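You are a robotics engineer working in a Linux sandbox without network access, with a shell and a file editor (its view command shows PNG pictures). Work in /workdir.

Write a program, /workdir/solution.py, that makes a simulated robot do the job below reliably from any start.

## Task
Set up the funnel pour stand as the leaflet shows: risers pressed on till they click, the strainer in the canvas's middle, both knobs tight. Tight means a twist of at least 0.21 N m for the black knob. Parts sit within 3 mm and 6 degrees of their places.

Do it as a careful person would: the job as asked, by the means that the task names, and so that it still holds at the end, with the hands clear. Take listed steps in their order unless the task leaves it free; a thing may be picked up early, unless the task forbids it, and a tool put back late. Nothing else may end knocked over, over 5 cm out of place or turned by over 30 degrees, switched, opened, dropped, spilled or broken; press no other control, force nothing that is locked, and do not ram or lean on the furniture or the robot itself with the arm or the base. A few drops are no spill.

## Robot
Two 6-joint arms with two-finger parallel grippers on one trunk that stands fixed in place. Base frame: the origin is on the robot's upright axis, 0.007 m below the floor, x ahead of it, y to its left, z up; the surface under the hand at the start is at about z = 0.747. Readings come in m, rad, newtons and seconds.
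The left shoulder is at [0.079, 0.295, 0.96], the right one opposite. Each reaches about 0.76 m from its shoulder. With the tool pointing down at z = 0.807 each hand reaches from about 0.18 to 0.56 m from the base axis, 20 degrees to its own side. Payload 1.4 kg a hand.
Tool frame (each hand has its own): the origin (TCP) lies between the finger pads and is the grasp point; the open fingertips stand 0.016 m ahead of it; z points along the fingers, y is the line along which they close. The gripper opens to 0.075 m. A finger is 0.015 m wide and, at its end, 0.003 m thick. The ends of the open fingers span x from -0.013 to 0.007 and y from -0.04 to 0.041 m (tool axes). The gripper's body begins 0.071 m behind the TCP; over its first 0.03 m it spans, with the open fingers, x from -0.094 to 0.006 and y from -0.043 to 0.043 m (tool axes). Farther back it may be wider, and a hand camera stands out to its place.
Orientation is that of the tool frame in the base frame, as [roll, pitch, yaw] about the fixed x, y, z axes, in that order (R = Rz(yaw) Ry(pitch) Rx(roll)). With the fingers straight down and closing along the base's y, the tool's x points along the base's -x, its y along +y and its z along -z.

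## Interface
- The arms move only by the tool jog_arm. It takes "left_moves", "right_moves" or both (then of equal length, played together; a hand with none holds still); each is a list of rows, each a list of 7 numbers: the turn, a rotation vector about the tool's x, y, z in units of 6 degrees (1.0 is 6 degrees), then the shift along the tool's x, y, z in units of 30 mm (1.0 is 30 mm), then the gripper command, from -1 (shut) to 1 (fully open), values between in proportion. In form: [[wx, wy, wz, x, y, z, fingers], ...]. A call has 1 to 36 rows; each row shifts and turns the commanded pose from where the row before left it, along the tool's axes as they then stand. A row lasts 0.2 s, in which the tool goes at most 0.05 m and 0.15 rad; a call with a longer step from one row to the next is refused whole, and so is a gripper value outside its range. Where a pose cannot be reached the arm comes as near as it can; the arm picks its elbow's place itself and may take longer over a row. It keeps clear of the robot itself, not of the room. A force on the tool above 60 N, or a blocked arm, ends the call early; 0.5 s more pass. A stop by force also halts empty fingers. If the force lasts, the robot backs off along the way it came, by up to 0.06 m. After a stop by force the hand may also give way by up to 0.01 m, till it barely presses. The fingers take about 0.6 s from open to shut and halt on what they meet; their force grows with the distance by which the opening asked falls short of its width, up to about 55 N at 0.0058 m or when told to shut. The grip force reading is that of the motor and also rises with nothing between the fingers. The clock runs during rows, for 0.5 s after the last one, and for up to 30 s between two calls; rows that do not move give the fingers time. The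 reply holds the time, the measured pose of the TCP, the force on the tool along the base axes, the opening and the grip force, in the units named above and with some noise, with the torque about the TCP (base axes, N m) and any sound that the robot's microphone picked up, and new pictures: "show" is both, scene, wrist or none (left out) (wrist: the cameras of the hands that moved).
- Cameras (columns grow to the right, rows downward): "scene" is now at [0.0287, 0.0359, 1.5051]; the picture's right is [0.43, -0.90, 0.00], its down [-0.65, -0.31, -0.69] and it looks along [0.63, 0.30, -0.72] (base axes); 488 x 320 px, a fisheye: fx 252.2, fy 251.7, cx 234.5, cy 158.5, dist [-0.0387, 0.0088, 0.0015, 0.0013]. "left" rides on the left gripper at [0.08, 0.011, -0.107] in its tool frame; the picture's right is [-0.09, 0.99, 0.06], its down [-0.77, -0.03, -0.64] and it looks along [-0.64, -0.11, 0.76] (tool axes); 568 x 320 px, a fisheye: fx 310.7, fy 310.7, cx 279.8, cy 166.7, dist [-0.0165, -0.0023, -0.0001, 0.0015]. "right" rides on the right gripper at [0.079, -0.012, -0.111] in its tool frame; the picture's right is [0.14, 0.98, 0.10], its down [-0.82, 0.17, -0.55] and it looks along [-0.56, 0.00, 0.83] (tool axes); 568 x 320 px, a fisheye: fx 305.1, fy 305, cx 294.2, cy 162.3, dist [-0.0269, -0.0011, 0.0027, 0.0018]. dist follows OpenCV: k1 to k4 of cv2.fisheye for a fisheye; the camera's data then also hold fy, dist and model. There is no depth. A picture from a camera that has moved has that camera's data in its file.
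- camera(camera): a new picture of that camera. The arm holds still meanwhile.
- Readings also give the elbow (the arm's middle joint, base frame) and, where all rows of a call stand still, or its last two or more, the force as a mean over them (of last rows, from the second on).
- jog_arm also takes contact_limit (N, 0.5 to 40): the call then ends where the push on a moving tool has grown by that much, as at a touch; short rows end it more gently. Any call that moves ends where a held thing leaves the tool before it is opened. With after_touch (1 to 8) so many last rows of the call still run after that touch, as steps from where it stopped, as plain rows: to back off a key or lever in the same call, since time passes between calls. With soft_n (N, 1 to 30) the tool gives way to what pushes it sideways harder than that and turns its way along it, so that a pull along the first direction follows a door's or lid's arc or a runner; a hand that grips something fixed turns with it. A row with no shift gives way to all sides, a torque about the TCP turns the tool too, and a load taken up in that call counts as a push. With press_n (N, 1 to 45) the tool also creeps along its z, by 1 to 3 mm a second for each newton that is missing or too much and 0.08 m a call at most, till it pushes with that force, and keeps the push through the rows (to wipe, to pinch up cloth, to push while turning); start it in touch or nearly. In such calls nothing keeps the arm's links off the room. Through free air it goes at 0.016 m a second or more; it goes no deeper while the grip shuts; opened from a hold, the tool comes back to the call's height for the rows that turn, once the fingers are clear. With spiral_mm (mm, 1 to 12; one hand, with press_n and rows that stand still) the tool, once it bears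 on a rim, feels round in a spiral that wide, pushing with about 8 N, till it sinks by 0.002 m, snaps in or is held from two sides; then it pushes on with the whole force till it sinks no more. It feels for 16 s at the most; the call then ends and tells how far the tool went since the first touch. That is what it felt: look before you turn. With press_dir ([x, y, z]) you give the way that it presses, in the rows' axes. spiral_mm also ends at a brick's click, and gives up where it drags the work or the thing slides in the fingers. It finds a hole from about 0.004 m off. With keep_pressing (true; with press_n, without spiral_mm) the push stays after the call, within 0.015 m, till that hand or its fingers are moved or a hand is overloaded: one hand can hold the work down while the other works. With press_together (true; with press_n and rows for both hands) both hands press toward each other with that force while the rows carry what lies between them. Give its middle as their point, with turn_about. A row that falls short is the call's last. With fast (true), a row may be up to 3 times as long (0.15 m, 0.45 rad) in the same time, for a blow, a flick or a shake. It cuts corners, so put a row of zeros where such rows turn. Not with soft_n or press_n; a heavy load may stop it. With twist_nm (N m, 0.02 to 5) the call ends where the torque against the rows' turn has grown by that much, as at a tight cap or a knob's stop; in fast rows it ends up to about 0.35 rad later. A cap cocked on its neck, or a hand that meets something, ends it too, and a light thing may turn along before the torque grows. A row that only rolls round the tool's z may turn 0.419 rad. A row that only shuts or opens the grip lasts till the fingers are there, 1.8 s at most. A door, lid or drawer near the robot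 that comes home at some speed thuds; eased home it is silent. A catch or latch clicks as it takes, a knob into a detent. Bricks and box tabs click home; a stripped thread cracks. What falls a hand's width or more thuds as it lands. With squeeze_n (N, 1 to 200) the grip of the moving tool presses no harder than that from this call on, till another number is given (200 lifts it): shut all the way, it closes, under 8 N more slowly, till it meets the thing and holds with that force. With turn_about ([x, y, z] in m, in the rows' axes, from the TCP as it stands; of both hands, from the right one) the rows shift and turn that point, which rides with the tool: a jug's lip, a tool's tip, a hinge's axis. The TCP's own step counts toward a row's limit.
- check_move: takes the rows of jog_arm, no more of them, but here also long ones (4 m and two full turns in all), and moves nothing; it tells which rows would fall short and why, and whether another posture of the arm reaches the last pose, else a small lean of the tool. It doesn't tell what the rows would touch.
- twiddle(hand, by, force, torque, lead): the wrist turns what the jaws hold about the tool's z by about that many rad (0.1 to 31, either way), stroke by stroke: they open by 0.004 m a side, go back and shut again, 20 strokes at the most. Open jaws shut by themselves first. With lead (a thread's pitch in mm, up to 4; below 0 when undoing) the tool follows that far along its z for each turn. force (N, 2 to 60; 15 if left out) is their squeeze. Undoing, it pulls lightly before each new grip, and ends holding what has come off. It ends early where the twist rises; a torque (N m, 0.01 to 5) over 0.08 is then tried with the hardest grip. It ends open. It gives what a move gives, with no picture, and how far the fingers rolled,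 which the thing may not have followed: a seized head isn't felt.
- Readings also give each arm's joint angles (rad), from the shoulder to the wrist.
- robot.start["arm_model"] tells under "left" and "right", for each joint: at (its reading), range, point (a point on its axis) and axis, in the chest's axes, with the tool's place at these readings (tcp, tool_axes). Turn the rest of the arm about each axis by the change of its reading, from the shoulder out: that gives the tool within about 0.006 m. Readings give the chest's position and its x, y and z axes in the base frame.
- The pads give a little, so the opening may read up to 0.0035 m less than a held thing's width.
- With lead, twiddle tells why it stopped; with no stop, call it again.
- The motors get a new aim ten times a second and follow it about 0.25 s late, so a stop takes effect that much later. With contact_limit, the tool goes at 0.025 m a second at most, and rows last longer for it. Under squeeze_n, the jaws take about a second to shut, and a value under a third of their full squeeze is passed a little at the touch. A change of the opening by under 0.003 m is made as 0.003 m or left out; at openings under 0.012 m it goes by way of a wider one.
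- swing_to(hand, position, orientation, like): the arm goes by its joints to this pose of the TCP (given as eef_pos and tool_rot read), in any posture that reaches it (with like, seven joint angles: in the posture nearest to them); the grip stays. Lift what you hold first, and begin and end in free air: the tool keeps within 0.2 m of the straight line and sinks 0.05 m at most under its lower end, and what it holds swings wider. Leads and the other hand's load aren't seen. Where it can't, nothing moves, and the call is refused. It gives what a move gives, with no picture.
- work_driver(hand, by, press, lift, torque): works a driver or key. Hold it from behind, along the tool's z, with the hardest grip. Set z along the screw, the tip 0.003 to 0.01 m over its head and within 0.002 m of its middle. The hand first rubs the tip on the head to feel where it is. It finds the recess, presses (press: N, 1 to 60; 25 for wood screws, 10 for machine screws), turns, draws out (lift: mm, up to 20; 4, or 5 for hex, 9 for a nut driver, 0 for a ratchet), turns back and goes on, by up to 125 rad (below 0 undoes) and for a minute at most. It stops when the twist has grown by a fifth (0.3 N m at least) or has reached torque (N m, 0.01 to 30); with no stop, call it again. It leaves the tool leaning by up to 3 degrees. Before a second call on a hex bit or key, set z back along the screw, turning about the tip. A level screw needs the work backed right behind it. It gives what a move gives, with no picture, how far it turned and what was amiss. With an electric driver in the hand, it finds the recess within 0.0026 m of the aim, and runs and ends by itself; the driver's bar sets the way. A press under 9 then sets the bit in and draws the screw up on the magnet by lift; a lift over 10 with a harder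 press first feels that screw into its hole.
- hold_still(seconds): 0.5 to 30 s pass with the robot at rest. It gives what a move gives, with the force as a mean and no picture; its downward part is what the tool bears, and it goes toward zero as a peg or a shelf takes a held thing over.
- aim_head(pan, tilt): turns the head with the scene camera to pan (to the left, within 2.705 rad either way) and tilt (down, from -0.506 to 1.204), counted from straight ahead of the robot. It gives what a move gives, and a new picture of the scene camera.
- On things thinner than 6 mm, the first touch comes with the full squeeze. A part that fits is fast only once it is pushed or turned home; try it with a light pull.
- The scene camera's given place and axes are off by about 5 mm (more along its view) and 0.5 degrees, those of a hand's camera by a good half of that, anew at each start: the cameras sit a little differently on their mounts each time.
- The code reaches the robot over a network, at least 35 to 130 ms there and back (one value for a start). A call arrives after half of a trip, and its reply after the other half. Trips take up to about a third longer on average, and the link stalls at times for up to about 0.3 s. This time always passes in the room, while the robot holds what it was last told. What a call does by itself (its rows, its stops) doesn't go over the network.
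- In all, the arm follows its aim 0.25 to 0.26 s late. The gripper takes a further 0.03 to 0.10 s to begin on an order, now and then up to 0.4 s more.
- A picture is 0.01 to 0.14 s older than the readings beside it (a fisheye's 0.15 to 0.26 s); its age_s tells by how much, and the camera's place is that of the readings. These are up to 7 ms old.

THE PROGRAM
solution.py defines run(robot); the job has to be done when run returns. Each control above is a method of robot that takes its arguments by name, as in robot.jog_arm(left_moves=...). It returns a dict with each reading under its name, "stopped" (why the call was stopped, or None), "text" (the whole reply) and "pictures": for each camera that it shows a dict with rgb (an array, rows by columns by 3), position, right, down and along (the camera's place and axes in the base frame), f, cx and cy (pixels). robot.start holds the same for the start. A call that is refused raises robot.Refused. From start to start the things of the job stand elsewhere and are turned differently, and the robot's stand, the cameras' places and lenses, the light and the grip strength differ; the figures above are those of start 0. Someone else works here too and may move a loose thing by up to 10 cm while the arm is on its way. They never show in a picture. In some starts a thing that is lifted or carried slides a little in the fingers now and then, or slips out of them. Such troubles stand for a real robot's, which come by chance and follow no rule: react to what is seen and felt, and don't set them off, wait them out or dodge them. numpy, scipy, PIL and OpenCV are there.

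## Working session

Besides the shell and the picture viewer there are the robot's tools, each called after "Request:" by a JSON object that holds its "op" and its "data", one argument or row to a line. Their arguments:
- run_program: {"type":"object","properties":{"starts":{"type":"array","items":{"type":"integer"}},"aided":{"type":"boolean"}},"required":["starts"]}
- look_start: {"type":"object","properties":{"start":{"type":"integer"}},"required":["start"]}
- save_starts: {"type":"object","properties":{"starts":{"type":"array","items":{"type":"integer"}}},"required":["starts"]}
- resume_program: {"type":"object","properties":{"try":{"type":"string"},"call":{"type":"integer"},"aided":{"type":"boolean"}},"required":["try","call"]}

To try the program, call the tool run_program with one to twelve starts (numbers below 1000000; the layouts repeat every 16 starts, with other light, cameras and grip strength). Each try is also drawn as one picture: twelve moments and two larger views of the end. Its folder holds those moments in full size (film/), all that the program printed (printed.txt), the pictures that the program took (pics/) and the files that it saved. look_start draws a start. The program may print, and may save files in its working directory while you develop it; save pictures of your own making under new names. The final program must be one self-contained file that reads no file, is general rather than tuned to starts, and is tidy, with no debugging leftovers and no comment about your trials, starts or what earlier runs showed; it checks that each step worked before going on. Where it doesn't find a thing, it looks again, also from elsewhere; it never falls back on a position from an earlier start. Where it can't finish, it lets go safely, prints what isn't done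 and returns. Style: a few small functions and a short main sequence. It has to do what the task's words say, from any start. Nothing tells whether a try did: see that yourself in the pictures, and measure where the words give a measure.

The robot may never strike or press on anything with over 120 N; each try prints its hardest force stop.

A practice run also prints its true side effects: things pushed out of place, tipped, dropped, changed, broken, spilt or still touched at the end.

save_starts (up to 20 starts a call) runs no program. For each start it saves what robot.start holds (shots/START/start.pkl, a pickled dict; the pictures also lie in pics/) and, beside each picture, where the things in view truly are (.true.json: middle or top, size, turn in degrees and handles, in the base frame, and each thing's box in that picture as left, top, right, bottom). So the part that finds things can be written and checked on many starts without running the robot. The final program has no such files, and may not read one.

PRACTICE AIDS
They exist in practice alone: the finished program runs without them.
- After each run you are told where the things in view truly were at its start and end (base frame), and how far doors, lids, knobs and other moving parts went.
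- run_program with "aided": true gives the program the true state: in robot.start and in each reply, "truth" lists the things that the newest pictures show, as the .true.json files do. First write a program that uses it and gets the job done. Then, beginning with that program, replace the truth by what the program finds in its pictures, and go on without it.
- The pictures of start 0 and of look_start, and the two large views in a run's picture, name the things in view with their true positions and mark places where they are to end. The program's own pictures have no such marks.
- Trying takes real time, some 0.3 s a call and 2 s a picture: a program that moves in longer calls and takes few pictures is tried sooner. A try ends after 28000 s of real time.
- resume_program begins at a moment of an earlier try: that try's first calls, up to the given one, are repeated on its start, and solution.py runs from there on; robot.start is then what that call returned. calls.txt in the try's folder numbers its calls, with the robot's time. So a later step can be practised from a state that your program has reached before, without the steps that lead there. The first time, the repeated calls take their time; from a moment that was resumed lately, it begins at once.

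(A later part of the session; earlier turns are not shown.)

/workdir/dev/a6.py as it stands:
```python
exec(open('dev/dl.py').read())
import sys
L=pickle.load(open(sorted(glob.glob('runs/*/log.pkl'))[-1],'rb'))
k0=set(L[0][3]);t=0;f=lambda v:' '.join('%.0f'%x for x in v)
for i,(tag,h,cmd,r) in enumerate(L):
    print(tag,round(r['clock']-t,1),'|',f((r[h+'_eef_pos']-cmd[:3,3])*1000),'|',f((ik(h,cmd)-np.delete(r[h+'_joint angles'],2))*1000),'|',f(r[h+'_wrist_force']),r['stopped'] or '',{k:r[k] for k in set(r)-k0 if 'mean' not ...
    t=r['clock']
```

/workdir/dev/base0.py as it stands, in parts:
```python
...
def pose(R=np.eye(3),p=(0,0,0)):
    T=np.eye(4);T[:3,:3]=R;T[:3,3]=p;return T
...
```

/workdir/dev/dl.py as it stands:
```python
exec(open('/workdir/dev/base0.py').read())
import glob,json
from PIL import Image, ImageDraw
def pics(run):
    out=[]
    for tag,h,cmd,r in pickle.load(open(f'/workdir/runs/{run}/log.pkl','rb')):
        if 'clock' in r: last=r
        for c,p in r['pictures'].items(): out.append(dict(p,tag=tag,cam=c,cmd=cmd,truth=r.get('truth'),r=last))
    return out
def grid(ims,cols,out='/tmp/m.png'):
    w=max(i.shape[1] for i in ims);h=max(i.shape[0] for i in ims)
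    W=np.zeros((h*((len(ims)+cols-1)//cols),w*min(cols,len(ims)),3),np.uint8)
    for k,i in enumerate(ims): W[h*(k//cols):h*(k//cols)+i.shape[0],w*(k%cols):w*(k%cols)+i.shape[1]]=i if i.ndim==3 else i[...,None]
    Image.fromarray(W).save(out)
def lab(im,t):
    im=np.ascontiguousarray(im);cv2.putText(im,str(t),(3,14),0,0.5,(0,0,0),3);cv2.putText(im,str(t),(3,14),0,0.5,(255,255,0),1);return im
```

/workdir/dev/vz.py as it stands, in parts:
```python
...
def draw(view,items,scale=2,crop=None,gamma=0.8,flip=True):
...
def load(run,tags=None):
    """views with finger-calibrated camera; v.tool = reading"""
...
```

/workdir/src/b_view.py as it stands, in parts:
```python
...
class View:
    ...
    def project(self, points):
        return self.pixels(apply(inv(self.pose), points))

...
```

Request:
{"op": "run_program", "data": {
  "starts": [0],
  "aided": true
}}

```text
start 0: the program ran to its end; ended at 195 s after 52 calls; force stops 0; side effects: none; picture: runs/009_start0/film.png
truly, at the start (base frame, m): drip pan middle [0.502, 0.194, 0.764], turned -89.0 degrees; primed canvas middle [0.49, 0.463, 0.792], turned 92.0 degrees; pink strainer middle [0.385, -0.297, 0.759], turned 6.0 degrees; square post middle [0.297, 0.467, 0.757], turned 98.0 degrees; square post middle [0.368, 0.439, 0.757], turned 109.0 degrees; oak bridge middle [0.304, 0.207, 0.766], turned 100.0 degrees; purple funnel middle [0.641, -0.045, 0.78], turned 94.0 degrees; white funnel middle [0.32, -0.197, 0.78], turned -167.0 degrees; teal funnel middle [0.494, -0.073, 0.761], turned 157.0 degrees; yellow riser middle [0.426, -0.023, 0.762], turned 141.0 degrees; yellow riser middle [0.395, -0.203, 0.762], turned 76.0 degrees; yellow riser middle [0.287, -0.062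, 0.762], turned -94.0 degrees; yellow riser middle [0.487, -0.209, 0.762], turned -49.0 degrees; black knob middle [0.3, 0.02, 0.755], turned -145.0 degrees; black knob middle [0.346, -0.016, 0.755], turned 168.0 degrees; wooden trestle middle [0.304, 0.207, 0.754], turned -90.0 degrees
truly, at the end (base frame, m): drip pan middle [0.502, 0.194, 0.764], turned -89.0 degrees; primed canvas middle [0.49, 0.463, 0.792], turned 92.0 degrees; pink strainer middle [0.385, -0.297, 0.759], turned 6.0 degrees; square post middle [0.297, 0.467, 0.757], turned 98.0 degrees; square post middle [0.368, 0.439, 0.757], turned 109.0 degrees; oak bridge middle [0.304, 0.207, 0.766], turned 100.0 degrees; purple funnel middle [0.641, -0.045, 0.78], turned 94.0 degrees; white funnel middle [0.32, -0.197, 0.78], turned -167.0 degrees; teal funnel middle [0.494, -0.073, 0.761], turned 157.0 degrees; yellow riser middle [0.426, -0.023, 0.762], turned 141.0 degrees; yellow riser middle [0.395, -0.203, 0.762], turned 76.0 degrees; yellow riser middle [0.287, -0.062, 0.762], turned -94.0 degrees; yellow riser middle [0.487, -0.209, 0.762], turned -49.0 degrees; black knob middle [0.3, 0.02, 0.755], turned -145.0 degrees; black knob middle [0.346, -0.016, 0.755], turned 168.0 degrees; funnel stand middle [0.577, -0.124, 0.765], turned -70.0 degrees
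 stopped in row 20 (right hand): the force on the tool changed by as much as was asked; the commanded pose now lies on the row's line, as far along as the tool got [ 0.3853 -0.106   0.7624]
 stopped in row 19 (right hand): the force on the tool changed by as much as was asked; the commanded pose now lies on the row's line, as far along as the tool got [ 0.385  -0.1058  0.7622]
 stopped in row 22 (right hand): the force on the tool changed by as much as was asked; the commanded pose now lies on the row's line, as far along as the tool got [ 0.3852 -0.1058  0.7622]
[ 0.3852 -0.1056  0.7616]
[ 0.3852 -0.1055  0.7613]
[ 0.3854 -0.1056  0.7602]
```

```bash
cd /workdir; python3 dev/a6.py
```

```text
swing 1.1 | -10 -16 -2 | 21 17 -25 -33 -27 -56 | -13 -4 -4  
hold 1.6 | -6 -4 3 | 2 15 -12 -19 -11 -9 | -10 -2 -1  
slow 5.1 | 1 -3 14 | 2 22 15 -20 -11 -9 | 3 0 3  
upslow 2.4 | 0 -3 2 | 2 17 -22 16 -11 -9 | -11 -3 -3  
slow 5.1 | -1 -3 10 | 2 22 -1 -9 -11 -9 | 3 1 2  
upslow 2.4 | -0 -3 -1 | 2 17 -32 23 -11 -7 | -9 -1 -3  
slow 5.1 | -2 -3 7 | 2 22 -10 -6 -11 -7 | 4 0 3  
upslow 2.4 | -4 -4 -8 | 2 17 -59 31 -11 -7 | -7 -1 -3  
slow 5.2 | -5 -4 3 | 2 22 -26 -1 -11 -7 | 5 -0 2  
upslow 2.3 | -7 -4 -14 | 2 17 -78 38 -11 -7 | -6 -1 -4  
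slow 5.2 | -6 -4 -0 | 2 22 -36 5 -11 -7 | 7 2 1  
upslow 2.3 | -7 -5 -14 | 4 19 -81 42 -10 -5 | -4 -1 -4  
slow 5.2 | -8 -5 -4 | 2 22 -50 10 -10 -5 | 9 1 2  
upslow 2.3 | -10 -5 -20 | 2 19 -101 50 -10 -5 | -3 -0 -3  
swing 0.8 | 3 -3 7 | 2 15 -6 16 -10 -5 | -10 -2 -3  
slow 5.2 | 0 -3 12 | 2 22 8 -15 -10 -5 | 3 1 2  
upfast 0.8 | 1 -3 -2 | 2 17 -43 40 -10 -5 | -7 -1 -3  
slow 5.2 | -0 -3 11 | 2 22 4 -15 -10 -5 | 4 2 3  
upfast 0.7 | 3 -2 -0 | 2 17 -38 45 -10 -5 | -4 -1 -1  
slow 5.2 | -3 -3 6 | 2 22 -13 -8 -10 -5 | 5 2 1  
upfast 0.7 | 5 -2 3 | 2 17 -29 47 -10 -5 | -5 -0 -1  
slow 5.2 | -4 -4 5 | 2 22 -17 -6 -10 -5 | 7 1 2  
upfast 0.7 | -0 -3 -8 | 2 17 -66 56 -10 -5 | -1 -0 -2  
slow 5.2 | -6 -4 2 | 2 22 -27 -4 -10 -5 | 6 1 3  
upfast 0.8 | 2 -3 -4 | 2 17 -52 54 -10 -5 | -0 -1 -1  
slow 5.1 | -8 -4 -1 | 2 22 -40 1 -10 -5 | 8 2 2  
upfast 0.8 | -1 -3 -10 | 2 19 -74 61 -10 -5 | 0 0 -2  
swing 0.8 | -2 -3 16 | 2 20 25 -42 -10 -5 | 1 1 2  
hold 30.5 | 3 -2 17 | 2 20 23 -20 -10 -5 | 1 -0 3  
hold 30.6 | 3 -2 17 | 2 20 23 -20 -10 -5 | 2 -1 3  
swing 0.7 | 3 -2 17 | 2 20 23 -20 -10 -5 | 2 0 2  
swing 0.8 | 2 -2 17 | 2 22 24 -24 -10 -5 | 2 0 3  
swing 0.8 | 1 -2 16 | 2 21 23 -32 -10 -5 | 2 -0 4  
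 1.7 | 7 3 -7 | 5 -32 24 18 16 38 | 7 4 -0  
grip 1.8 | 3 1 -7 | 3 -30 17 5 9 12 | 7 3 -0  
swing 0.8 | -2 -0 5 | 1 2 13 -26 9 10 | 4 1 2  
near 2.7 | 3 3 12 | 1 30 8 -14 9 8 | 1 0 3  
touch3 4.6 | 5 4 42 | 1 100 17 -92 9 6 | -1 -1 2 stopped in row 20 (right hand): the force on the tool changed by as much as was asked; the commanded pose now lies on the row's line, as far along as the tool got {'stopped in row 20 (right hand)': "the force on the tool changed by as much as was asked; the commanded pose now lies on the row's line, as far along as the tool got"}
hold 1.6 | 0 0 0 | 0 -1 -1 1 -1 -1 | 1 -0 2  
back 2.2 | -9 -4 -16 | 1 -32 -22 18 9 5 | 0 -1 -4  
touch6 4.4 | 5 4 42 | 1 102 17 -92 9 5 | -0 -0 2 stopped in row 19 (right hand): the force on the tool changed by as much as was asked; the commanded pose now lies on the row's line, as far along as the tool got {'stopped in row 19 (right hand)': "the force on the tool changed by as much as was asked; the commanded pose now lies on the row's line, as far along as the tool got"}
hold 1.5 | 0 0 0 | 1 2 -2 3 0 2 | -0 -0 1  
back 2.2 | -9 -3 -15 | -1 -28 -29 23 9 5 | -0 -0 -4  
touch10 5.0 | 5 4 42 | 1 102 17 -90 9 3 | 1 0 3 stopped in row 22 (right hand): the force on the tool changed by as much as was asked; the commanded pose now lies on the row's line, as far along as the tool got {'stopped in row 22 (right hand)': "the force on the tool changed by as much as was asked; the commanded pose now lies on the row's line, as far along as the tool got"}
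hold 1.5 | 0 0 0 | 1 0 1 -1 -1 -1 | -0 -0 1  
back 2.2 | -8 -3 -16 | -1 -37 -18 20 9 5 | -0 -0 -4  
near 2.7 | 4 3 10 | 1 21 10 -9 9 3 | 0 -0 3  
press2 2.6 | 5 4 -8 | -1 -19 1 43 7 3 | -0 -1 6  
press5 2.5 | 5 5 -9 | -1 -21 1 45 7 1 | -1 -0 9  
press15 2.6 | 5 4 -10 | -1 -23 1 47 7 1 | -5 -2 18  
hold 1.5 | 0 0 0 | -1 1 -1 1 -1 -0 | -5 -4 17  
back 2.4 | 5 3 -38 | 1 -79 -29 126 7 1 | 4 3 1  
```

```bash
cd /workdir && ls . src dev runs && cat src/a_geom.py src/b_view.py src/c_models.py
```

```text
.:
dev
pics
runs
shots
solution.py
src
start0

dev:
a5.py
a6.py
armdata.pkl
armfit.py
base0.py
dl.py
e1.py
e2.py
e3.py
e4.py
e5.py
e6.py
fitfinger.py
fitpan.py
fitpan2.py
mont.py
tail.py
vz.py

runs:
002_start1
003_start0
004_start0
004_start5
005_start0
005_start1
005_start10
005_start2
005_start7
005_start8
006_start1
006_start2
006_start8
007_start0
007_start3
008_start0
009_start0

src:
a_geom.py
b_view.py
c_models.py
import itertools

import cv2
import numpy as np
from scipy.spatial import ConvexHull

cv2.setNumThreads(1)
MM, DEG = 0.001, np.pi / 180
X, Y, Z = np.eye(3)
norm, inv = np.linalg.norm, np.linalg.inv


# ---------------------------------------------------------------- poses

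def unit(v):
    return v / np.maximum(norm(v, axis=-1, keepdims=True), 1e-12)


def shift(*offset):
    T = np.eye(4)
    T[:3, 3] = np.ravel(offset)
    return T


def turn(rotvec):
    T = np.eye(4)
    T[:3, :3] = cv2.Rodrigues(np.asarray(rotvec, float))[0]
    return T


def rotvec(T):
    R = T[:3, :3]
    if np.trace(R) > 2.9999:
        return np.array([R[2, 1] - R[1, 2], R[0, 2] - R[2, 0], R[1, 0] - R[0, 1]]) / 2
    return cv2.Rodrigues(np.ascontiguousarray(R))[0].ravel()


def frame(x, y, z, origin=(0, 0, 0)):
    return np.vstack([np.column_stack([x, y, z, origin]), [0, 0, 0, 1]])


def apply(T, points):
    return points @ T[:3, :3].T + T[:3, 3]


def nudged(T, step):
    """T shifted by step[:3] and turned about its own origin by step[3:], both in the outer axes."""
    out = turn(step[3:]) @ T
    out[:3, 3] = T[:3, 3] + step[:3]
    return out


def gap(A, B):
    """The step that nudges A onto B."""
    return np.concatenate([B[:3, 3] - A[:3, 3], rotvec(B[:3, :3] @ A[:3, :3].T)])


def angle(a, b):
    return np.arccos(np.clip(unit(a) @ unit(b), -1, 1))


# ---------------------------------------------------------------- shapes (given in mm)

def box(x, y, z):
    """Corners of a box; each argument is a (low, high) pair or a half width."""
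    spans = [(-s, s) if np.isscalar(s) else s for s in (x, y, z)]
    return np.array(list(itertools.product(*spans)), float)


def ring(radius, z, x=0.0, y=0.0, sides=24):
    a = (np.arange(sides) + 0.5) * 2 * np.pi / sides
    return np.column_stack([x + radius * np.cos(a), y + radius * np.sin(a), np.full(sides, z)])


def hole(radius, z, facing=Z, **where):
    rim = ring(radius, z, **where)
    return np.vstack([rim, rim[:1]]), facing


def lathe(*profile, **where):
    return np.vstack([ring(radius, z, **where) for radius, z in profile])


class Shape:
    """A union of convex pieces. Marks are lines (points, outward normal) on it; open shells hide nothing."""

    def __init__(self, pieces, marks=(), shells=(), step=4.0):
        self.planes, edges = [], []
        for points in [*pieces, *shells]:
            hull = ConvexHull(points)
            self.planes.append(np.unique(hull.equations.round(4), axis=0) * [1, 1, 1, MM])
            normals = hull.equations[:, :3]
            for face, (corners, others) in enumerate(zip(hull.simplices, hull.neighbors)):
                for k, other in enumerate(others):
                    if other > face and normals[face] @ normals[other] < 0.99999:
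                        a, b = points[np.delete(corners, k)]
                        edges.append((a, b, normals[face], normals[other], normals[face] @ normals[other] < 0.6))
        del self.planes[len(pieces):]
        for line, normal in marks:
            edges += [(a, b, normal, normal, True) for a, b in zip(line, line[1:])]
        rows = []
        for a, b, first, second, sharp in edges:
            n = int(np.ceil(norm(b - a) / step - 0.01))
            rows += [[*(a + (b - a) * (i + 0.5) / n) * MM, *(b - a) / n * MM, *first, *second, sharp] for i in range(n)]
        self.points, self.tangents, self.first, self.second, sharp = np.hsplit(np.array(rows), [3, 6, 9, 12])
        self.sharp = sharp[:, 0] > 0
        self.corners = np.vstack([*pieces, *shells, *(line for line, _ in marks)]) * MM
        self.radius = norm(self.corners, axis=1).max()

    def distance(self, points):
        """Roughly how far each point lies outside."""
        return np.min([(points @ p[:, :3].T + p[:, 3]).max(axis=1) for p in self.planes], axis=0)

    def hides(self, points, eye, grow=-0.3 * MM):
        hidden = np.zeros(len(points), bool)
        for p in self.planes:
            outside = points @ p[:, :3].T + p[:, 3] - grow
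            rate = (eye - points) @ p[:, :3].T + 1e-12
            t = -outside / rate
            enter = np.where(rate < 0, t, 0).max(axis=1, initial=0)
            hidden |= enter < np.where(rate > 0, t, 1).min(axis=1, initial=1)
        return hidden

    def outline(self, eye):
        """Indices of the edge samples that show from a place."""
        first, second = (((eye - self.points) * n).sum(axis=1) > 0 for n in (self.first, self.second))
        index = np.flatnonzero((first != second) | (self.sharp & first))
        return index[~self.hides(self.points[index], eye)]


# ---------------------------------------------------------------- pictures

OPPONENT = np.array([[0.33, 0.33, 0.33], [1.0, -1.0, 0.0], [0.4, 0.4, -0.8]], np.float32)


class View:
    """One picture, with its lens, the camera's pose and the things (shape, pose) that may block it."""

    def __init__(self, picture):
        self.rgb = np.ascontiguousarray(picture["rgb"][..., :3], np.float32)
        self.size = np.array(self.rgb.shape[1::-1])
        self.focal = np.array([picture["f"], picture.get("fy", picture["f"])])
        self.centre = np.array([picture["cx"], picture["cy"]])
        self.lens = np.r_[np.asarray(picture["dist"])[::-1], 1.0]
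        self.pose = frame(picture["right"], picture["down"], picture["along"], picture["position"])
        self.blockers = []
        smooth = cv2.GaussianBlur(self.rgb, (0, 0), 0.8)
        level = cv2.GaussianBlur(self.rgb, (0, 0), 5) + 20
        self.gx, self.gy = (cv2.transform(cv2.Sobel(smooth, -1, a, 1 - a, scale=0.125) / level, OPPONENT)
                            for a in (1, 0))

    def pixels(self, local):
        r = np.maximum(np.hypot(local[..., 0], local[..., 1]), 1e-9)
        theta = np.minimum(np.arctan2(r, local[..., 2]), 1.5)
        return local[..., :2] * (theta * np.polyval(self.lens, theta ** 2) / r)[..., None] * self.focal + self.centre

    def project(self, points):
        return self.pixels(apply(inv(self.pose), points))

    def rays(self, pixels):
        flat = (np.asarray(pixels, float) - self.centre) / self.focal
        theta = bent = norm(flat, axis=-1, keepdims=True)
        for _ in range(5):
            theta = bent / np.polyval(self.lens, theta ** 2)
        return np.concatenate([unit(flat) * np.sin(theta), np.cos(theta)], axis=-1) @ self.pose[:3, :3].T

    def on_level(self, pixels, z):
        rays = self.rays(pixels)
        return self.pose[:3, 3] + rays * (z - self.pose[2, 3]) / np.minimum(rays[..., 2:], -1e-3)

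    def sample(self, image, pixels):
        grid = np.asarray(pixels, np.float32)
        out = cv2.remap(image, grid.reshape(len(grid), -1, 2), None, cv2.INTER_LINEAR, borderMode=cv2.BORDER_REPLICATE)
        return out.reshape(grid.shape[:-1] + image.shape[2:])

    def shows(self, points):
        uv = self.project(points)
        clear = ((uv > 3) & (uv < self.size - 4)).all(axis=1) & (norm((uv - self.centre) / self.focal, axis=1) < 0.98)
        for shape, pose in self.blockers:
            back = inv(pose)
            clear[clear] = ~shape.hides(apply(back, points[clear]), apply(back, self.pose[:3, 3]), 1.0 * MM)
        return clear

    def outline(self, shape, pose):
        """The shape's visible edge samples: own points, pixels, normals in the picture and lengths."""
        index = shape.outline(apply(inv(pose), self.pose[:3, 3]))
        index = index[self.shows(apply(pose, shape.points[index]))]
        points, half = shape.points[index], shape.tangents[index] / 2
        a, uv, b = self.project(apply(pose, np.array([points - half, points, points + half])))
        return points, uv, unit(b - a) @ [[0, 1], [-1, 0]], np.minimum(norm(b - a, axis=1), 6)

    def edginess(self, pixels, normals):
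        """From 0 to 1: how clearly an edge runs across the normals at pixels (samples by places)."""
        gx, gy = self.sample(self.gx, pixels), self.sample(self.gy, pixels)
        nx, ny = normals.T.astype(np.float32)[..., None, None]
        across, along = gx * nx + gy * ny, gx * ny - gy * nx
        size = lambda g: np.sqrt(np.einsum("ijk,ijk->ij", g, g))
        strength = np.maximum(size(across) - 0.7 * size(along), 0)
        return strength / (strength + 0.03)


class Edges:
    """The edges that a picture offers near a shape's outline, and how a pose agrees with them."""

    def __init__(self, view, shape, pose, reach):
        self.view = view
        self.points, self.uv, self.normals, self.length = view.outline(shape, pose)
        steps = np.arange(-reach - 1, reach + 2)
        e = np.zeros((0, len(steps)))
        if len(self.uv):
            e = view.edginess(self.uv[:, None] + self.normals[:, None] * steps[:, None], self.normals)
        before, here, after = e[:, :-2], e[:, 1:-1], e[:, 2:]
        self.strength = np.where((here >= before) & (here > after), np.maximum(here - 0.12, 0), 0)
        self.offsets = steps[1:-1] + np.clip((after - before) / (4 * here - 2 * before - 2 * after + 1e-6), -0.5, 0.5)

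    def travel(self, local_pose):
        return ((self.view.pixels(apply(local_pose, self.points)) - self.uv) * self.normals).sum(axis=1)

    def match(self, travel, width):
        """For each sample: how far off its likeliest edge lies (pixels), and that edge's weight."""
        miss = self.offsets - travel[:, None]
        weight = self.strength * np.exp(-0.5 * (miss / width) ** 2)
        rows, best = np.arange(len(miss)), weight.argmax(axis=1)
        return miss[rows, best], weight[rows, best]


def fit(views, shape, pose, slack, prior=None, widths=(5, 2.5, 1.3)):
    """Fits a shape's edges to pictures. slack is the prior pose's uncertainty (three shifts, three turns).

    Returns the pose, a score from 0 to 1 and the information matrix that the pictures gave."""
    prior = pose if prior is None else prior
    stiffness = np.diag(1 / np.square(slack))
    for width in widths:
        found = [Edges(view, shape, pose, int(2 * width + 2)) for view in views]
        for _ in range(4):
            info, pull, score, total = np.zeros((6, 6)), np.zeros(6), 0.0, 10.0
            trials = [pose] + [nudged(pose, 1e-5 * e) for e in np.eye(6)]
            for edges in found:
                back = inv(edges.view.pose)
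                travel = np.array([edges.travel(back @ T) for T in trials])
                slope = (travel[1:] - travel[0]) / 1e-5
                miss, weight = edges.match(travel[0], width)
                weighted = slope * weight * edges.length / (6 * width ** 2)
                info, pull = info + weighted @ slope.T, pull + weighted @ miss
                score, total = score + weight @ edges.length, total + edges.length.sum()
            pose = nudged(pose, np.linalg.solve(info + stiffness, pull + stiffness @ gap(pose, prior)))
    return pose, score / total, info


def slide(view, shape, pose, reach, count=1):
    """The best shifts of the shape's outline over the picture, as turns about the camera."""
    _, uv, normals, length = view.outline(shape, pose)
    if len(uv) < 8:
        return [np.eye(4)]
    keep = slice(None, None, 1 + len(uv) // 200)
    uv, normals, length = uv[keep], normals[keep], length[keep]
    eye, rays = view.pose[:3, 3], view.rays(uv)
    middle = unit(rays.mean(axis=0))
    first = unit(np.cross(middle, view.pose[:3, 0]))
    axes = np.array([first, np.cross(middle, first)]) / view.focal[0]
    flow = np.stack([view.project(eye + rays + np.cross(axis, rays)) - uv for axis in axes], axis=1)
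    steps = np.arange(-(reach // 2), reach // 2 + 1) * 2.0
    grid = np.stack(np.meshgrid(steps, steps), axis=-1).reshape(-1, 2)
    score = (length @ view.edginess(uv[:, None] + grid @ flow, normals)).reshape(len(steps), -1).astype(np.float32)
    peaks = np.where(score >= cv2.dilate(score, np.ones((5, 5))), score, 0).ravel()
    return [shift(eye) @ turn(grid[i] @ axes) @ shift(-eye) for i in np.argsort(-peaks)[:count]]


# ---------------------------------------------------------------- the hand's shape

FINGER_OUTLINE = np.array([(6.0, 23.1, -63), (8.2, 22.3, -52.7), (7.6, 6.35, -12.9), (7.4, 1.8, 13.4),
                           (5.5, 0.05, 16.85), (-7.15, -0.45, 13.3), (-41.7, 1.2, -27.4)])
FINGER_TIP = np.array([(7, 0, 16), (7, 2, 16), (-7, 0, 15), (-7, 2, 15), (7, 2, -65), (7, 14, -65), (-74, 2, -65)])
FINGER_ROOT = np.array([(7.5, 1, -12), (7.5, 6, -12), (8, 23, -53), (8, 23, -70), (8, 3, -70), (-40, 3, -70)])
FINGERS = {side: Shape([piece * [1, side, 1] for piece in (FINGER_TIP, FINGER_ROOT)]) for side in (1, -1)}
SLIDE = Shape([box((-94, -18), 58, (-90, -60)), box((-20, 8), (-60, 0), (-80, -61))])


def hand_blockers(tool, width):
    return [(SLIDE, tool)] + [(FINGERS[side], tool @ shift(side * width / 2 * Y)) for side in FINGERS]


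def finger_outline(width):
    return Shape([], [((FINGER_OUTLINE + width / MM / 2 * Y) * [1, side, 1], X) for side in (1, -1)], step=2)
```

```bash
cd /workdir && cat dev/base0.py dev/tail.py dev/dl.py dev/vz.py
```

```text
import numpy as np, cv2, pickle, time
from scipy.spatial.transform import Rotation as Rot
np.set_printoptions(precision=4, suppress=True, linewidth=200)
def unit(v):
    v=np.asarray(v,float); return v/np.linalg.norm(v)
def rv(v): return cv2.Rodrigues(np.asarray(v,float))[0]
def logr(R): return Rot.from_matrix(R).as_rotvec()
def pose(R=np.eye(3),p=(0,0,0)):
    T=np.eye(4);T[:3,:3]=R;T[:3,3]=p;return T
inv=np.linalg.inv
DOWN=np.diag([-1.,1,-1])
def Rz(a): return rv([0,0,np.radians(a)])
def Ry(a): return rv([0,np.radians(a),0])
def Rx(a): return rv([np.radians(a),0,0])
LOG=[]
def rd(r,h): return pose(Rot.from_euler('xyz',r[h+'_tool_rot']).as_matrix(),r[h+'_eef_pos'])
class Hand:
    def __init__(s,robot,h):
        s.robot=robot;s.h=h;s.r=robot.start;s.cmd=rd(s.r,h);s.g=1.0
    @property
    def T(s): return rd(s.r,s.h)
    def rows(s,T,step=0.04,ang=0.13,nmin=1):
        A=s.cmd; w=logr(A[:3,:3].T@T[:3,:3]); d=T[:3,3]-A[:3,3]
        n=max(nmin,int(np.ceil(max(np.linalg.norm(d)/step,np.linalg.norm(w)/ang))))
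        out=[]
        for i in range(n):
            R=A[:3,:3]@rv(w*i/n)
            out.append([*map(float,w/n/np.radians(6)),*map(float,R.T@d/n/0.03),s.g])
        return out
    def jog(s,rows,tag='',**k):
        k.setdefault('show','none')
        s.r=s.robot.jog_arm(**{s.h+'_moves':rows},**k)
        LOG.append((tag,s.h,s.cmd.copy(),s.r))
        return s.r
    def go(s,T,step=0.04,ang=0.13,still=0,tag='',**k):
        rows=s.rows(T,step,ang)+[[0,0,0,0,0,0,s.g]]*still
        s.cmd=T.copy()
        while len(rows)>36:
            s.jog(rows[:36]); rows=rows[36:]
        s.jog(rows,tag,**k)
        s.rep(tag)
        return s.r
    def rep(s,tag=''):
        E=s.T
        print(tag,s.h,'t',s.r['clock'],'p',E[:3,3],'err mm',np.round((E[:3,3]-s.cmd[:3,3])*1000,1),'deg',np.round(np.degrees(logr(E[:3,:3]@s.cmd[:3,:3].T)),1),'F',s.r[s.h+'_wrist_force'],'w',s.r[s.h+'_gripper_width'],s.r['stopped'])
    def grip(s,g,n=1,**k):
        s.g=g; s.jog([[0,0,0,0,0,0,g]]*n,'grip',**k); s.rep('grip'); return s.r
    def pic(s,tag=''):
        r=s.robot.camera(camera=s.h); LOG.append((tag,s.h,s.cmd.copy(),r)); return r
def save(): pickle.dump(LOG,open('log.pkl','wb'))
def truth(r):
    return r['truth']
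SIDE={'left':-1,'right':1}
def fk(h,q,frames=False):
    s=SIDE[h]; q=np.asarray(q,float)
    if len(q)==7: q=np.delete(q,2)
    F=[pose(rv([0,0,s*q[0]]),[0.06,-0.3*s,0.96])]
    F.append(F[-1]@pose(rv([0,q[1],0]),[0.02,0,0]))
    F.append(F[-1]@pose(rv([0,q[2],0]),[0,0,0.264]))
    F.append(F[-1]@pose(rv([0,q[3],0]),[-0.06,0,0.245]))
    F.append(F[-1]@pose(rv([s*(q[4]-np.pi/2),0,0]),[0,0,0.074]))
    F.append(F[-1]@pose(rv([0,0,s*q[5]]),[0,0,0]))
    F.append(F[-1]@pose(np.eye(3),[0.0440,0,0.1663]))
    return F if frames else F[-1]
QLO=np.array([-2.583,-1.535,0.035,-1.535,0.035,-2.059]);QHI=np.array([3.019,2.059,3.054,1.535,3.106,2.059])
def ik(h,T):
    s=SIDE[h];R=T[:3,:3]
    w=T[:3,3]-R@[0.044,0,0.1663]-[0.06,-0.3*s,0.96]
    a=np.arctan2(w[1],w[0]);M=rv([0,0,-a])@R
    pitch=np.arctan2(M[0,2],M[2,2])%(2*np.pi);yaw=-np.arcsin(M[1,2]);roll=np.arctan2(M[1,0],M[1,1])
    r=np.hypot(w[0],w[1])-0.02-0.074*np.sin(pitch);z=w[2]-0.074*np.cos(pitch)
    l1,l2=0.264,np.hypot(0.06,0.245);c=(r*r+z*z-l1*l1-l2*l2)/(2*l1*l2)
    if abs(c)>1: return None
    e=np.arccos(c);q1=np.arctan2(r,z)-np.arctan2(l2*np.sin(e),l1+l2*c);q2=e+np.arctan2(0.06,0.245)
    return np.array([s*a,q1,q2,pitch-q1-q2,np.pi/2+s*yaw,s*roll])
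def feasible(h,T,m=0.05):
    q=ik(h,T); return q is not None and (q>QLO+m).all() and (q<QHI-m).all()
def path_rows(A,Ts,g):
    out=[]
    for B in Ts:
        D=inv(A)@B;out.append([*map(float,logr(D[:3,:3])/np.radians(6)),*map(float,D[:3,3]/0.03),g]);A=B
    return out
def goq(s,T,still=0,tag='',**k):
    a,b=ik(s.h,s.cmd),ik(s.h,T)
    for n in range(1,200):
        rows=path_rows(s.cmd,[fk(s.h,a+(b-a)*(i+1)/n) for i in range(n)],s.g);r=np.array(rows)
        if np.linalg.norm(r[:,:3],axis=1).max()<1.35 and np.linalg.norm(r[:,3:6],axis=1).max()<1.5: break
    rows+=[[0,0,0,0,0,0,s.g]]*still
    s.cmd=T.copy()
    while len(rows)>36:
        s.jog(rows[:36]); rows=rows[36:]
    s.jog(rows,tag,**k)
    if s.r['stopped']: print(tag,s.r['stopped'])
Hand.goq=goq
def tilted(h,p,tilt,side=0,roll=0):
    a=np.degrees(np.arctan2(p[1]+0.3*SIDE[h],p[0]-0.06))
    return Rz(a)@Ry(-tilt)@Rx(side)@DOWN@Rz(roll)
PARK={'right':pose(Rz(-60)@DOWN,[0.18,-0.53,1.0]),'left':pose(Rz(70)@DOWN,[0.14,0.55,1.0])}
_run=run
def run(robot):
    try: _run(robot)
    except Exception:
        import traceback; print(traceback.format_exc()[-500:])
    finally: save()
exec(open('/workdir/dev/base0.py').read())
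import glob,json
from PIL import Image, ImageDraw
def pics(run):
    out=[]
    for tag,h,cmd,r in pickle.load(open(f'/workdir/runs/{run}/log.pkl','rb')):
        if 'clock' in r: last=r
        for c,p in r['pictures'].items(): out.append(dict(p,tag=tag,cam=c,cmd=cmd,truth=r.get('truth'),r=last))
    return out
def grid(ims,cols,out='/tmp/m.png'):
    w=max(i.shape[1] for i in ims);h=max(i.shape[0] for i in ims)
    W=np.zeros((h*((len(ims)+cols-1)//cols),w*min(cols,len(ims)),3),np.uint8)
    for k,i in enumerate(ims): W[h*(k//cols):h*(k//cols)+i.shape[0],w*(k%cols):w*(k%cols)+i.shape[1]]=i if i.ndim==3 else i[...,None]
    Image.fromarray(W).save(out)
def lab(im,t):
    im=np.ascontiguousarray(im);cv2.putText(im,str(t),(3,14),0,0.5,(0,0,0),3);cv2.putText(im,str(t),(3,14),0,0.5,(255,255,0),1);return im
exec(open('/workdir/dev/dl.py').read())
fk0,ik0=fk,ik
import os
for f in sorted(glob.glob('/workdir/src/[a-y]_*.py')): exec(compile(open(f).read(),f,'exec'))
def draw(view,items,scale=2,crop=None,gamma=0.8,flip=True):
    im=cv2.resize(((view.rgb/255)**gamma*255).astype(np.uint8),None,fx=scale,fy=scale,interpolation=cv2.INTER_CUBIC)
    cols=[(255,0,0),(0,255,0),(0,80,255),(255,0,255),(0,255,255)]
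    for k,(sh,T) in enumerate(items):
        _,uv,n,l=view.outline(sh,T)
        for u,nn,ll in zip(uv,n,l):
            t=np.array([nn[1],-nn[0]])*ll*0.2
            a,b=[tuple(int(round(x*16)) for x in (u+s*t+0.5)*scale-0.5) for s in(-1,1)]
            cv2.line(im,a,b,cols[k%5],1,cv2.LINE_AA,4)
    if crop is not None:
        c=(view.project(np.asarray(crop[0]))+.5)*scale;r=int(crop[1]*scale)
        im=cv2.getRectSubPix(im,(2*r,2*r),(float(int(c[0]))+.5,float(int(c[1]))+.5))
    return np.ascontiguousarray(im[::-1,::-1]) if flip and view.size[0]==568 else im
def tpose(t): return shift(t['centre'])@turn(Z*t['yaw']*DEG)
def rrect(a,b,r,z):
    return np.array([[sx*(a-r)+r*np.cos(t),sy*(b-r)+r*np.sin(t),z] for k,(sx,sy) in enumerate([(1,1),(-1,1),(-1,-1),(1,-1)]) for t in k*np.pi/2+np.linspace(0,np.pi/2,5)])
from scipy.spatial import cKDTree
def bundle(make,par,D,fixed=(),widths=(4,4,3,3,2,2,1.5,1.5,1.2,1.2,1,1),slack=[.02]*3+[.1]*3,sig=3.0):
    """D: list of [views, pose, prior]"""
    keys=[k for k in par if k not in fixed];par=dict(par)
    for w in widths:
        S=make(**par);dP=[]
        for k in keys:
            S2=make(**dict(par,**{k:par[k]+0.002}));d=(S2.points[cKDTree(S2.points).query(S.points)[1]]-S.points)/0.002
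            d[norm(d,axis=1)>0.004]=0;dP.append(d)
        tree=cKDTree(S.points);H=np.eye(len(keys))/sig**2;g=np.zeros(len(keys));sc=[]
        for d in D:
            d[1],s,_=fit(d[0],S,d[1],slack,d[2] if len(d)>2 else None,(w,));sc.append(s);T=d[1]
            A=np.zeros((6+len(keys),)*2);A[:6,:6]=np.diag(1/np.square(slack));b=np.zeros(len(A))
            if len(d)>2:b[:6]=A[:6,:6]@gap(T,d[2])
            for v in d[0]:
                e=Edges(v,S,T,int(2*w+2));B=inv(v.pose)
                if not len(e.uv):continue
                idx=tree.query(e.points)[1]
                J=[e.travel(B@nudged(T,1e-5*x))/1e-5 for x in np.eye(6)]
                J+=[((v.project(apply(T,e.points+0.01*x[idx]))-e.uv)*e.normals).sum(1)/0.01 for x in dP]
                J=np.array(J);m,wt=e.match(np.zeros(len(idx)),w);W=J*wt*e.length/(6*w*w);A+=W@J.T;b+=W@m
            K=A[6:,:6]@inv(A[:6,:6]);H+=A[6:,6:]-K@A[:6,6:];g+=b[6:]-K@b[:6]
        for k,x in zip(keys,np.linalg.solve(H,g)): par[k]=round(float(par[k]+1.5*x),2)
    print(round(np.mean(sc),3),par);return par,sc
def load(run,tags=None):
    """views with finger-calibrated camera; v.tool = reading"""
    P=pics(run);out=[]
    for h in SIDE:
        Q=[p for p in P if p['cam']==h]
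        if not Q: continue
        V=[View(p) for p in Q]
        M=[inv(rd(p['r'],h))@v.pose for p,v in zip(Q,V)];given=nudged(M[0],np.median([gap(M[0],m) for m in M],axis=0))
        W=[View(p) for p in Q[:6]]
        for v in W:v.pose=given
        F=fit(W,finger_outline(.075),np.eye(4),[.003]*3+[.004]*3,widths=(12,8,5,2.5,1.3))[0];mount=inv(F)@given
        for p,v in zip(Q,V):
            v.tool=v.pose@inv(given);v.mount=mount;v.pose=v.tool@mount;v.h=h;v.tag=p['tag'];v.truth=p['truth'];v.r=p['r'];v.cmd=p['cmd']
            v.blockers=hand_blockers(v.tool,p['r'][h+'_gripper_width'])
            if tags is None or p['tag'] in tags: out.append(v)
    return out,P[0]['truth']
```

```bash
cd /workdir && cat > /tmp/t.py <<'E'
exec(open('/workdir/dev/vz.py').read())
for s in (0,1,2,7,8,10):
    try:
        P=pics(f'005_start{s}')
    except Exception as e:
        print(s,e);continue
    from collections import Counter
    print(s,Counter((p['tag'],p['cam']) for p in P))
for t in P[0]['truth']: print(t)
E
python3 /tmp/t.py | cut -c1-900
```

```text
0 Counter({('pan', 'left'): 9, ('pan', 'right'): 9, ('yellow riser', 'right'): 8, ('head', 'scene'): 4, ('square post', 'left'): 4, ('black knob', 'right'): 4, ('primed canvas', 'left'): 2, ('oak bridge', 'left'): 2, ('pink strainer', 'right'): 2, ('purple funnel', 'right'): 2, ('white funnel', 'right'): 2, ('teal funnel', 'right'): 2, ('leaflet', 'left'): 1})
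1 [Errno 2] No such file or directory: '/workdir/runs/005_start1/log.pkl'
2 Counter({('pan', 'left'): 9, ('pan', 'right'): 9, ('yellow riser', 'right'): 8, ('head', 'scene'): 4, ('square post', 'left'): 4, ('black knob', 'right'): 4, ('primed canvas', 'left'): 2, ('pink strainer', 'right'): 2, ('oak bridge', 'right'): 2, ('purple funnel', 'right'): 2, ('white funnel', 'right'): 2, ('teal funnel', 'right'): 2, ('leaflet', 'left'): 1})
7 Counter({('pan', 'left'): 9, ('pan', 'right'): 9, ('yellow riser', 'right'): 8, ('head', 'scene'): 4, ('square post', 'left'): 4, ('primed canvas', 'left'): 2, ('pink strainer', 'right'): 2, ('oak bridge', 'right'): 2, ('purple funnel', 'right'): 2, ('teal funnel', 'right'): 2, ('black knob', 'right'): 2, ('leaflet', 'left'): 1, ('white funnel', 'right'): 1})
8 Counter({('pan', 'left'): 9, ('pan', 'right'): 9, ('yellow riser', 'right'): 8, ('head', 'scene'): 4, ('square post', 'left'): 4, ('black knob', 'right'): 4, ('primed canvas', 'left'): 2, ('pink strainer', 'right'): 2, ('oak bridge', 'right'): 2, ('purple funnel', 'right'): 2, ('white funnel', 'right'): 2, ('teal funnel', 'right'): 2, ('funnel stand', 'right'): 2, ('leaflet', 'left'): 1})
10 [Errno 2] No such file or directory: '/workdir/runs/005_start10/log.pkl'
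{'name': 'drip pan', 'centre': [0.538, -0.104, 0.761], 'size': [0.31, 0.19, 0.034], 'yaw': -88.0, 'tilt': 0, 'foot_top_z': [0.744, 0.778]}
{'name': 'primed canvas', 'centre': [0.577, 0.169, 0.789], 'size': [0.15, 0.15, 0.017], 'yaw': 61.0, 'tilt': 0, 'foot_top_z': [0.781, 0.798]}
{'name': 'pink strainer', 'centre': [0.262, -0.434, 0.757], 'size': [0.052, 0.051, 0.025], 'yaw': -8.0, 'tilt': 0, 'foot_top_z': [0.744, 0.769]}
{'name': 'square post', 'centre': [0.345, 0.198, 0.754], 'size': [0.02, 0.02, 0.142], 'yaw': 72.0, 'tilt': 90, 'foot_top_z': [0.744, 0.764]}
{'name': 'square post', 'centre': [0.454, 0.172, 0.754], 'size': [0.02, 0.02, 0.142], 'yaw': 44.0, 'tilt': 90, 'foot_top_z': [0.744, 0.764]}
{'name': 'oak bridge', 'centre': [0.36, -0.025, 0.763], 'size': [0.29, 0.036, 0.01], 'yaw': 90.0, 'tilt': 0, 'foot_top_z': [0.758, 0.768]}
{'name': 'purple funnel', 'centre': [0.635, -0.41, 0.777], 'size': [0.046, 0.046, 0.066], 'yaw': -163.0, 'tilt': 0, 'foot_top_z': [0.744, 0.81]}
{'name': 'white funnel', 'centre': [0.329, -0.442, 0.777], 'size': [0.046, 0.046, 0.066], 'yaw': -25.0, 'tilt': 0, 'foot_top_z': [0.744, 0.81]}
{'name': 'teal funnel', 'centre': [0.433, -0.563, 0.777], 'size': [0.046, 0.046, 0.066], 'yaw': 68.0, 'tilt': 0, 'foot_top_z': [0.744, 0.81]}
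{'name': 'yellow riser', 'centre': [0.463, -0.305, 0.759], 'size': [0.03, 0.03, 0.039], 'yaw': -171.0, 'tilt': 91, 'foot_top_z': [0.744, 0.774]}
{'name': 'yellow riser', 'centre': [0.317, -0.326, 0.759], 'size': [0.03, 0.03, 0.039], 'yaw': -103.0, 'tilt': 91, 'foot_top_z': [0.744, 0.774]}
{'name': 'yellow riser', 'centre': [0.297, -0.228, 0.759], 'size': [0.03, 0.03, 0.039], 'yaw': -160.0, 'tilt': 91, 'foot_top_z': [0.744, 0.774]}
{'name': 'yellow riser', 'centre': [0.38, -0.499, 0.759], 'size': [0.03, 0.03, 0.039], 'yaw': -92.0, 'tilt': 91, 'foot_top_z': [0.744, 0.774]}
{'name': 'black knob', 'centre': [0.267, -0.532, 0.752], 'size': [0.032, 0.032, 0.016], 'yaw': -85.0, 'tilt': 0, 'foot_top_z': [0.744, 0.76]}
{'name': 'black knob', 'centre': [0.615, -0.476, 0.752], 'size': [0.032, 0.032, 0.016], 'yaw': -141.0, 'tilt': 0, 'foot_top_z': [0.744, 0.76]}
{'name': 'funnel stand', 'centre': [0.541, -0.402, 0.762], 'size': [0.2, 0.06, 0.036], 'yaw': -111.0, 'tilt': 0, 'foot_top_z': [0.744, 0.78]}
```

View /workdir/start0/pics/000_scene.png

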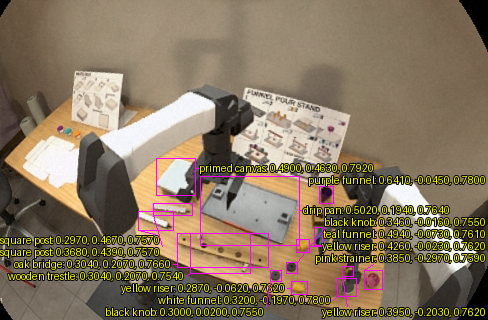

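```bash
cd /workdir && cat > dev/crops.py <<'E'
exec(open('/workdir/dev/vz.py').read())
import sys
def near(v,name):
    c=[t for t in v.truth if t['name']==name]
    if not c: return None
    return min(c,key=lambda t:norm(v.project(np.array(t['centre']))-v.centre))
if __name__=='__main__':
  ims=[]
  for name in sys.argv[3:]:
    for s in (0,2,7,8):
        V,_=load(f'005_start{s}',[name])
        for v in V[:2]:
            t=near(v,name)
            if t: ims.append(lab(draw(v,[],3,(t['centre'],int(sys.argv[1]))),f"{s} {t['tilt']} {norm(v.pose[:3,3]-t['centre']):.2f}"))
  grid(ims,int(sys.argv[2]))
E
python3 dev/crops.py 62 4 "yellow riser" "black knob"
```

```text
(no output)
```

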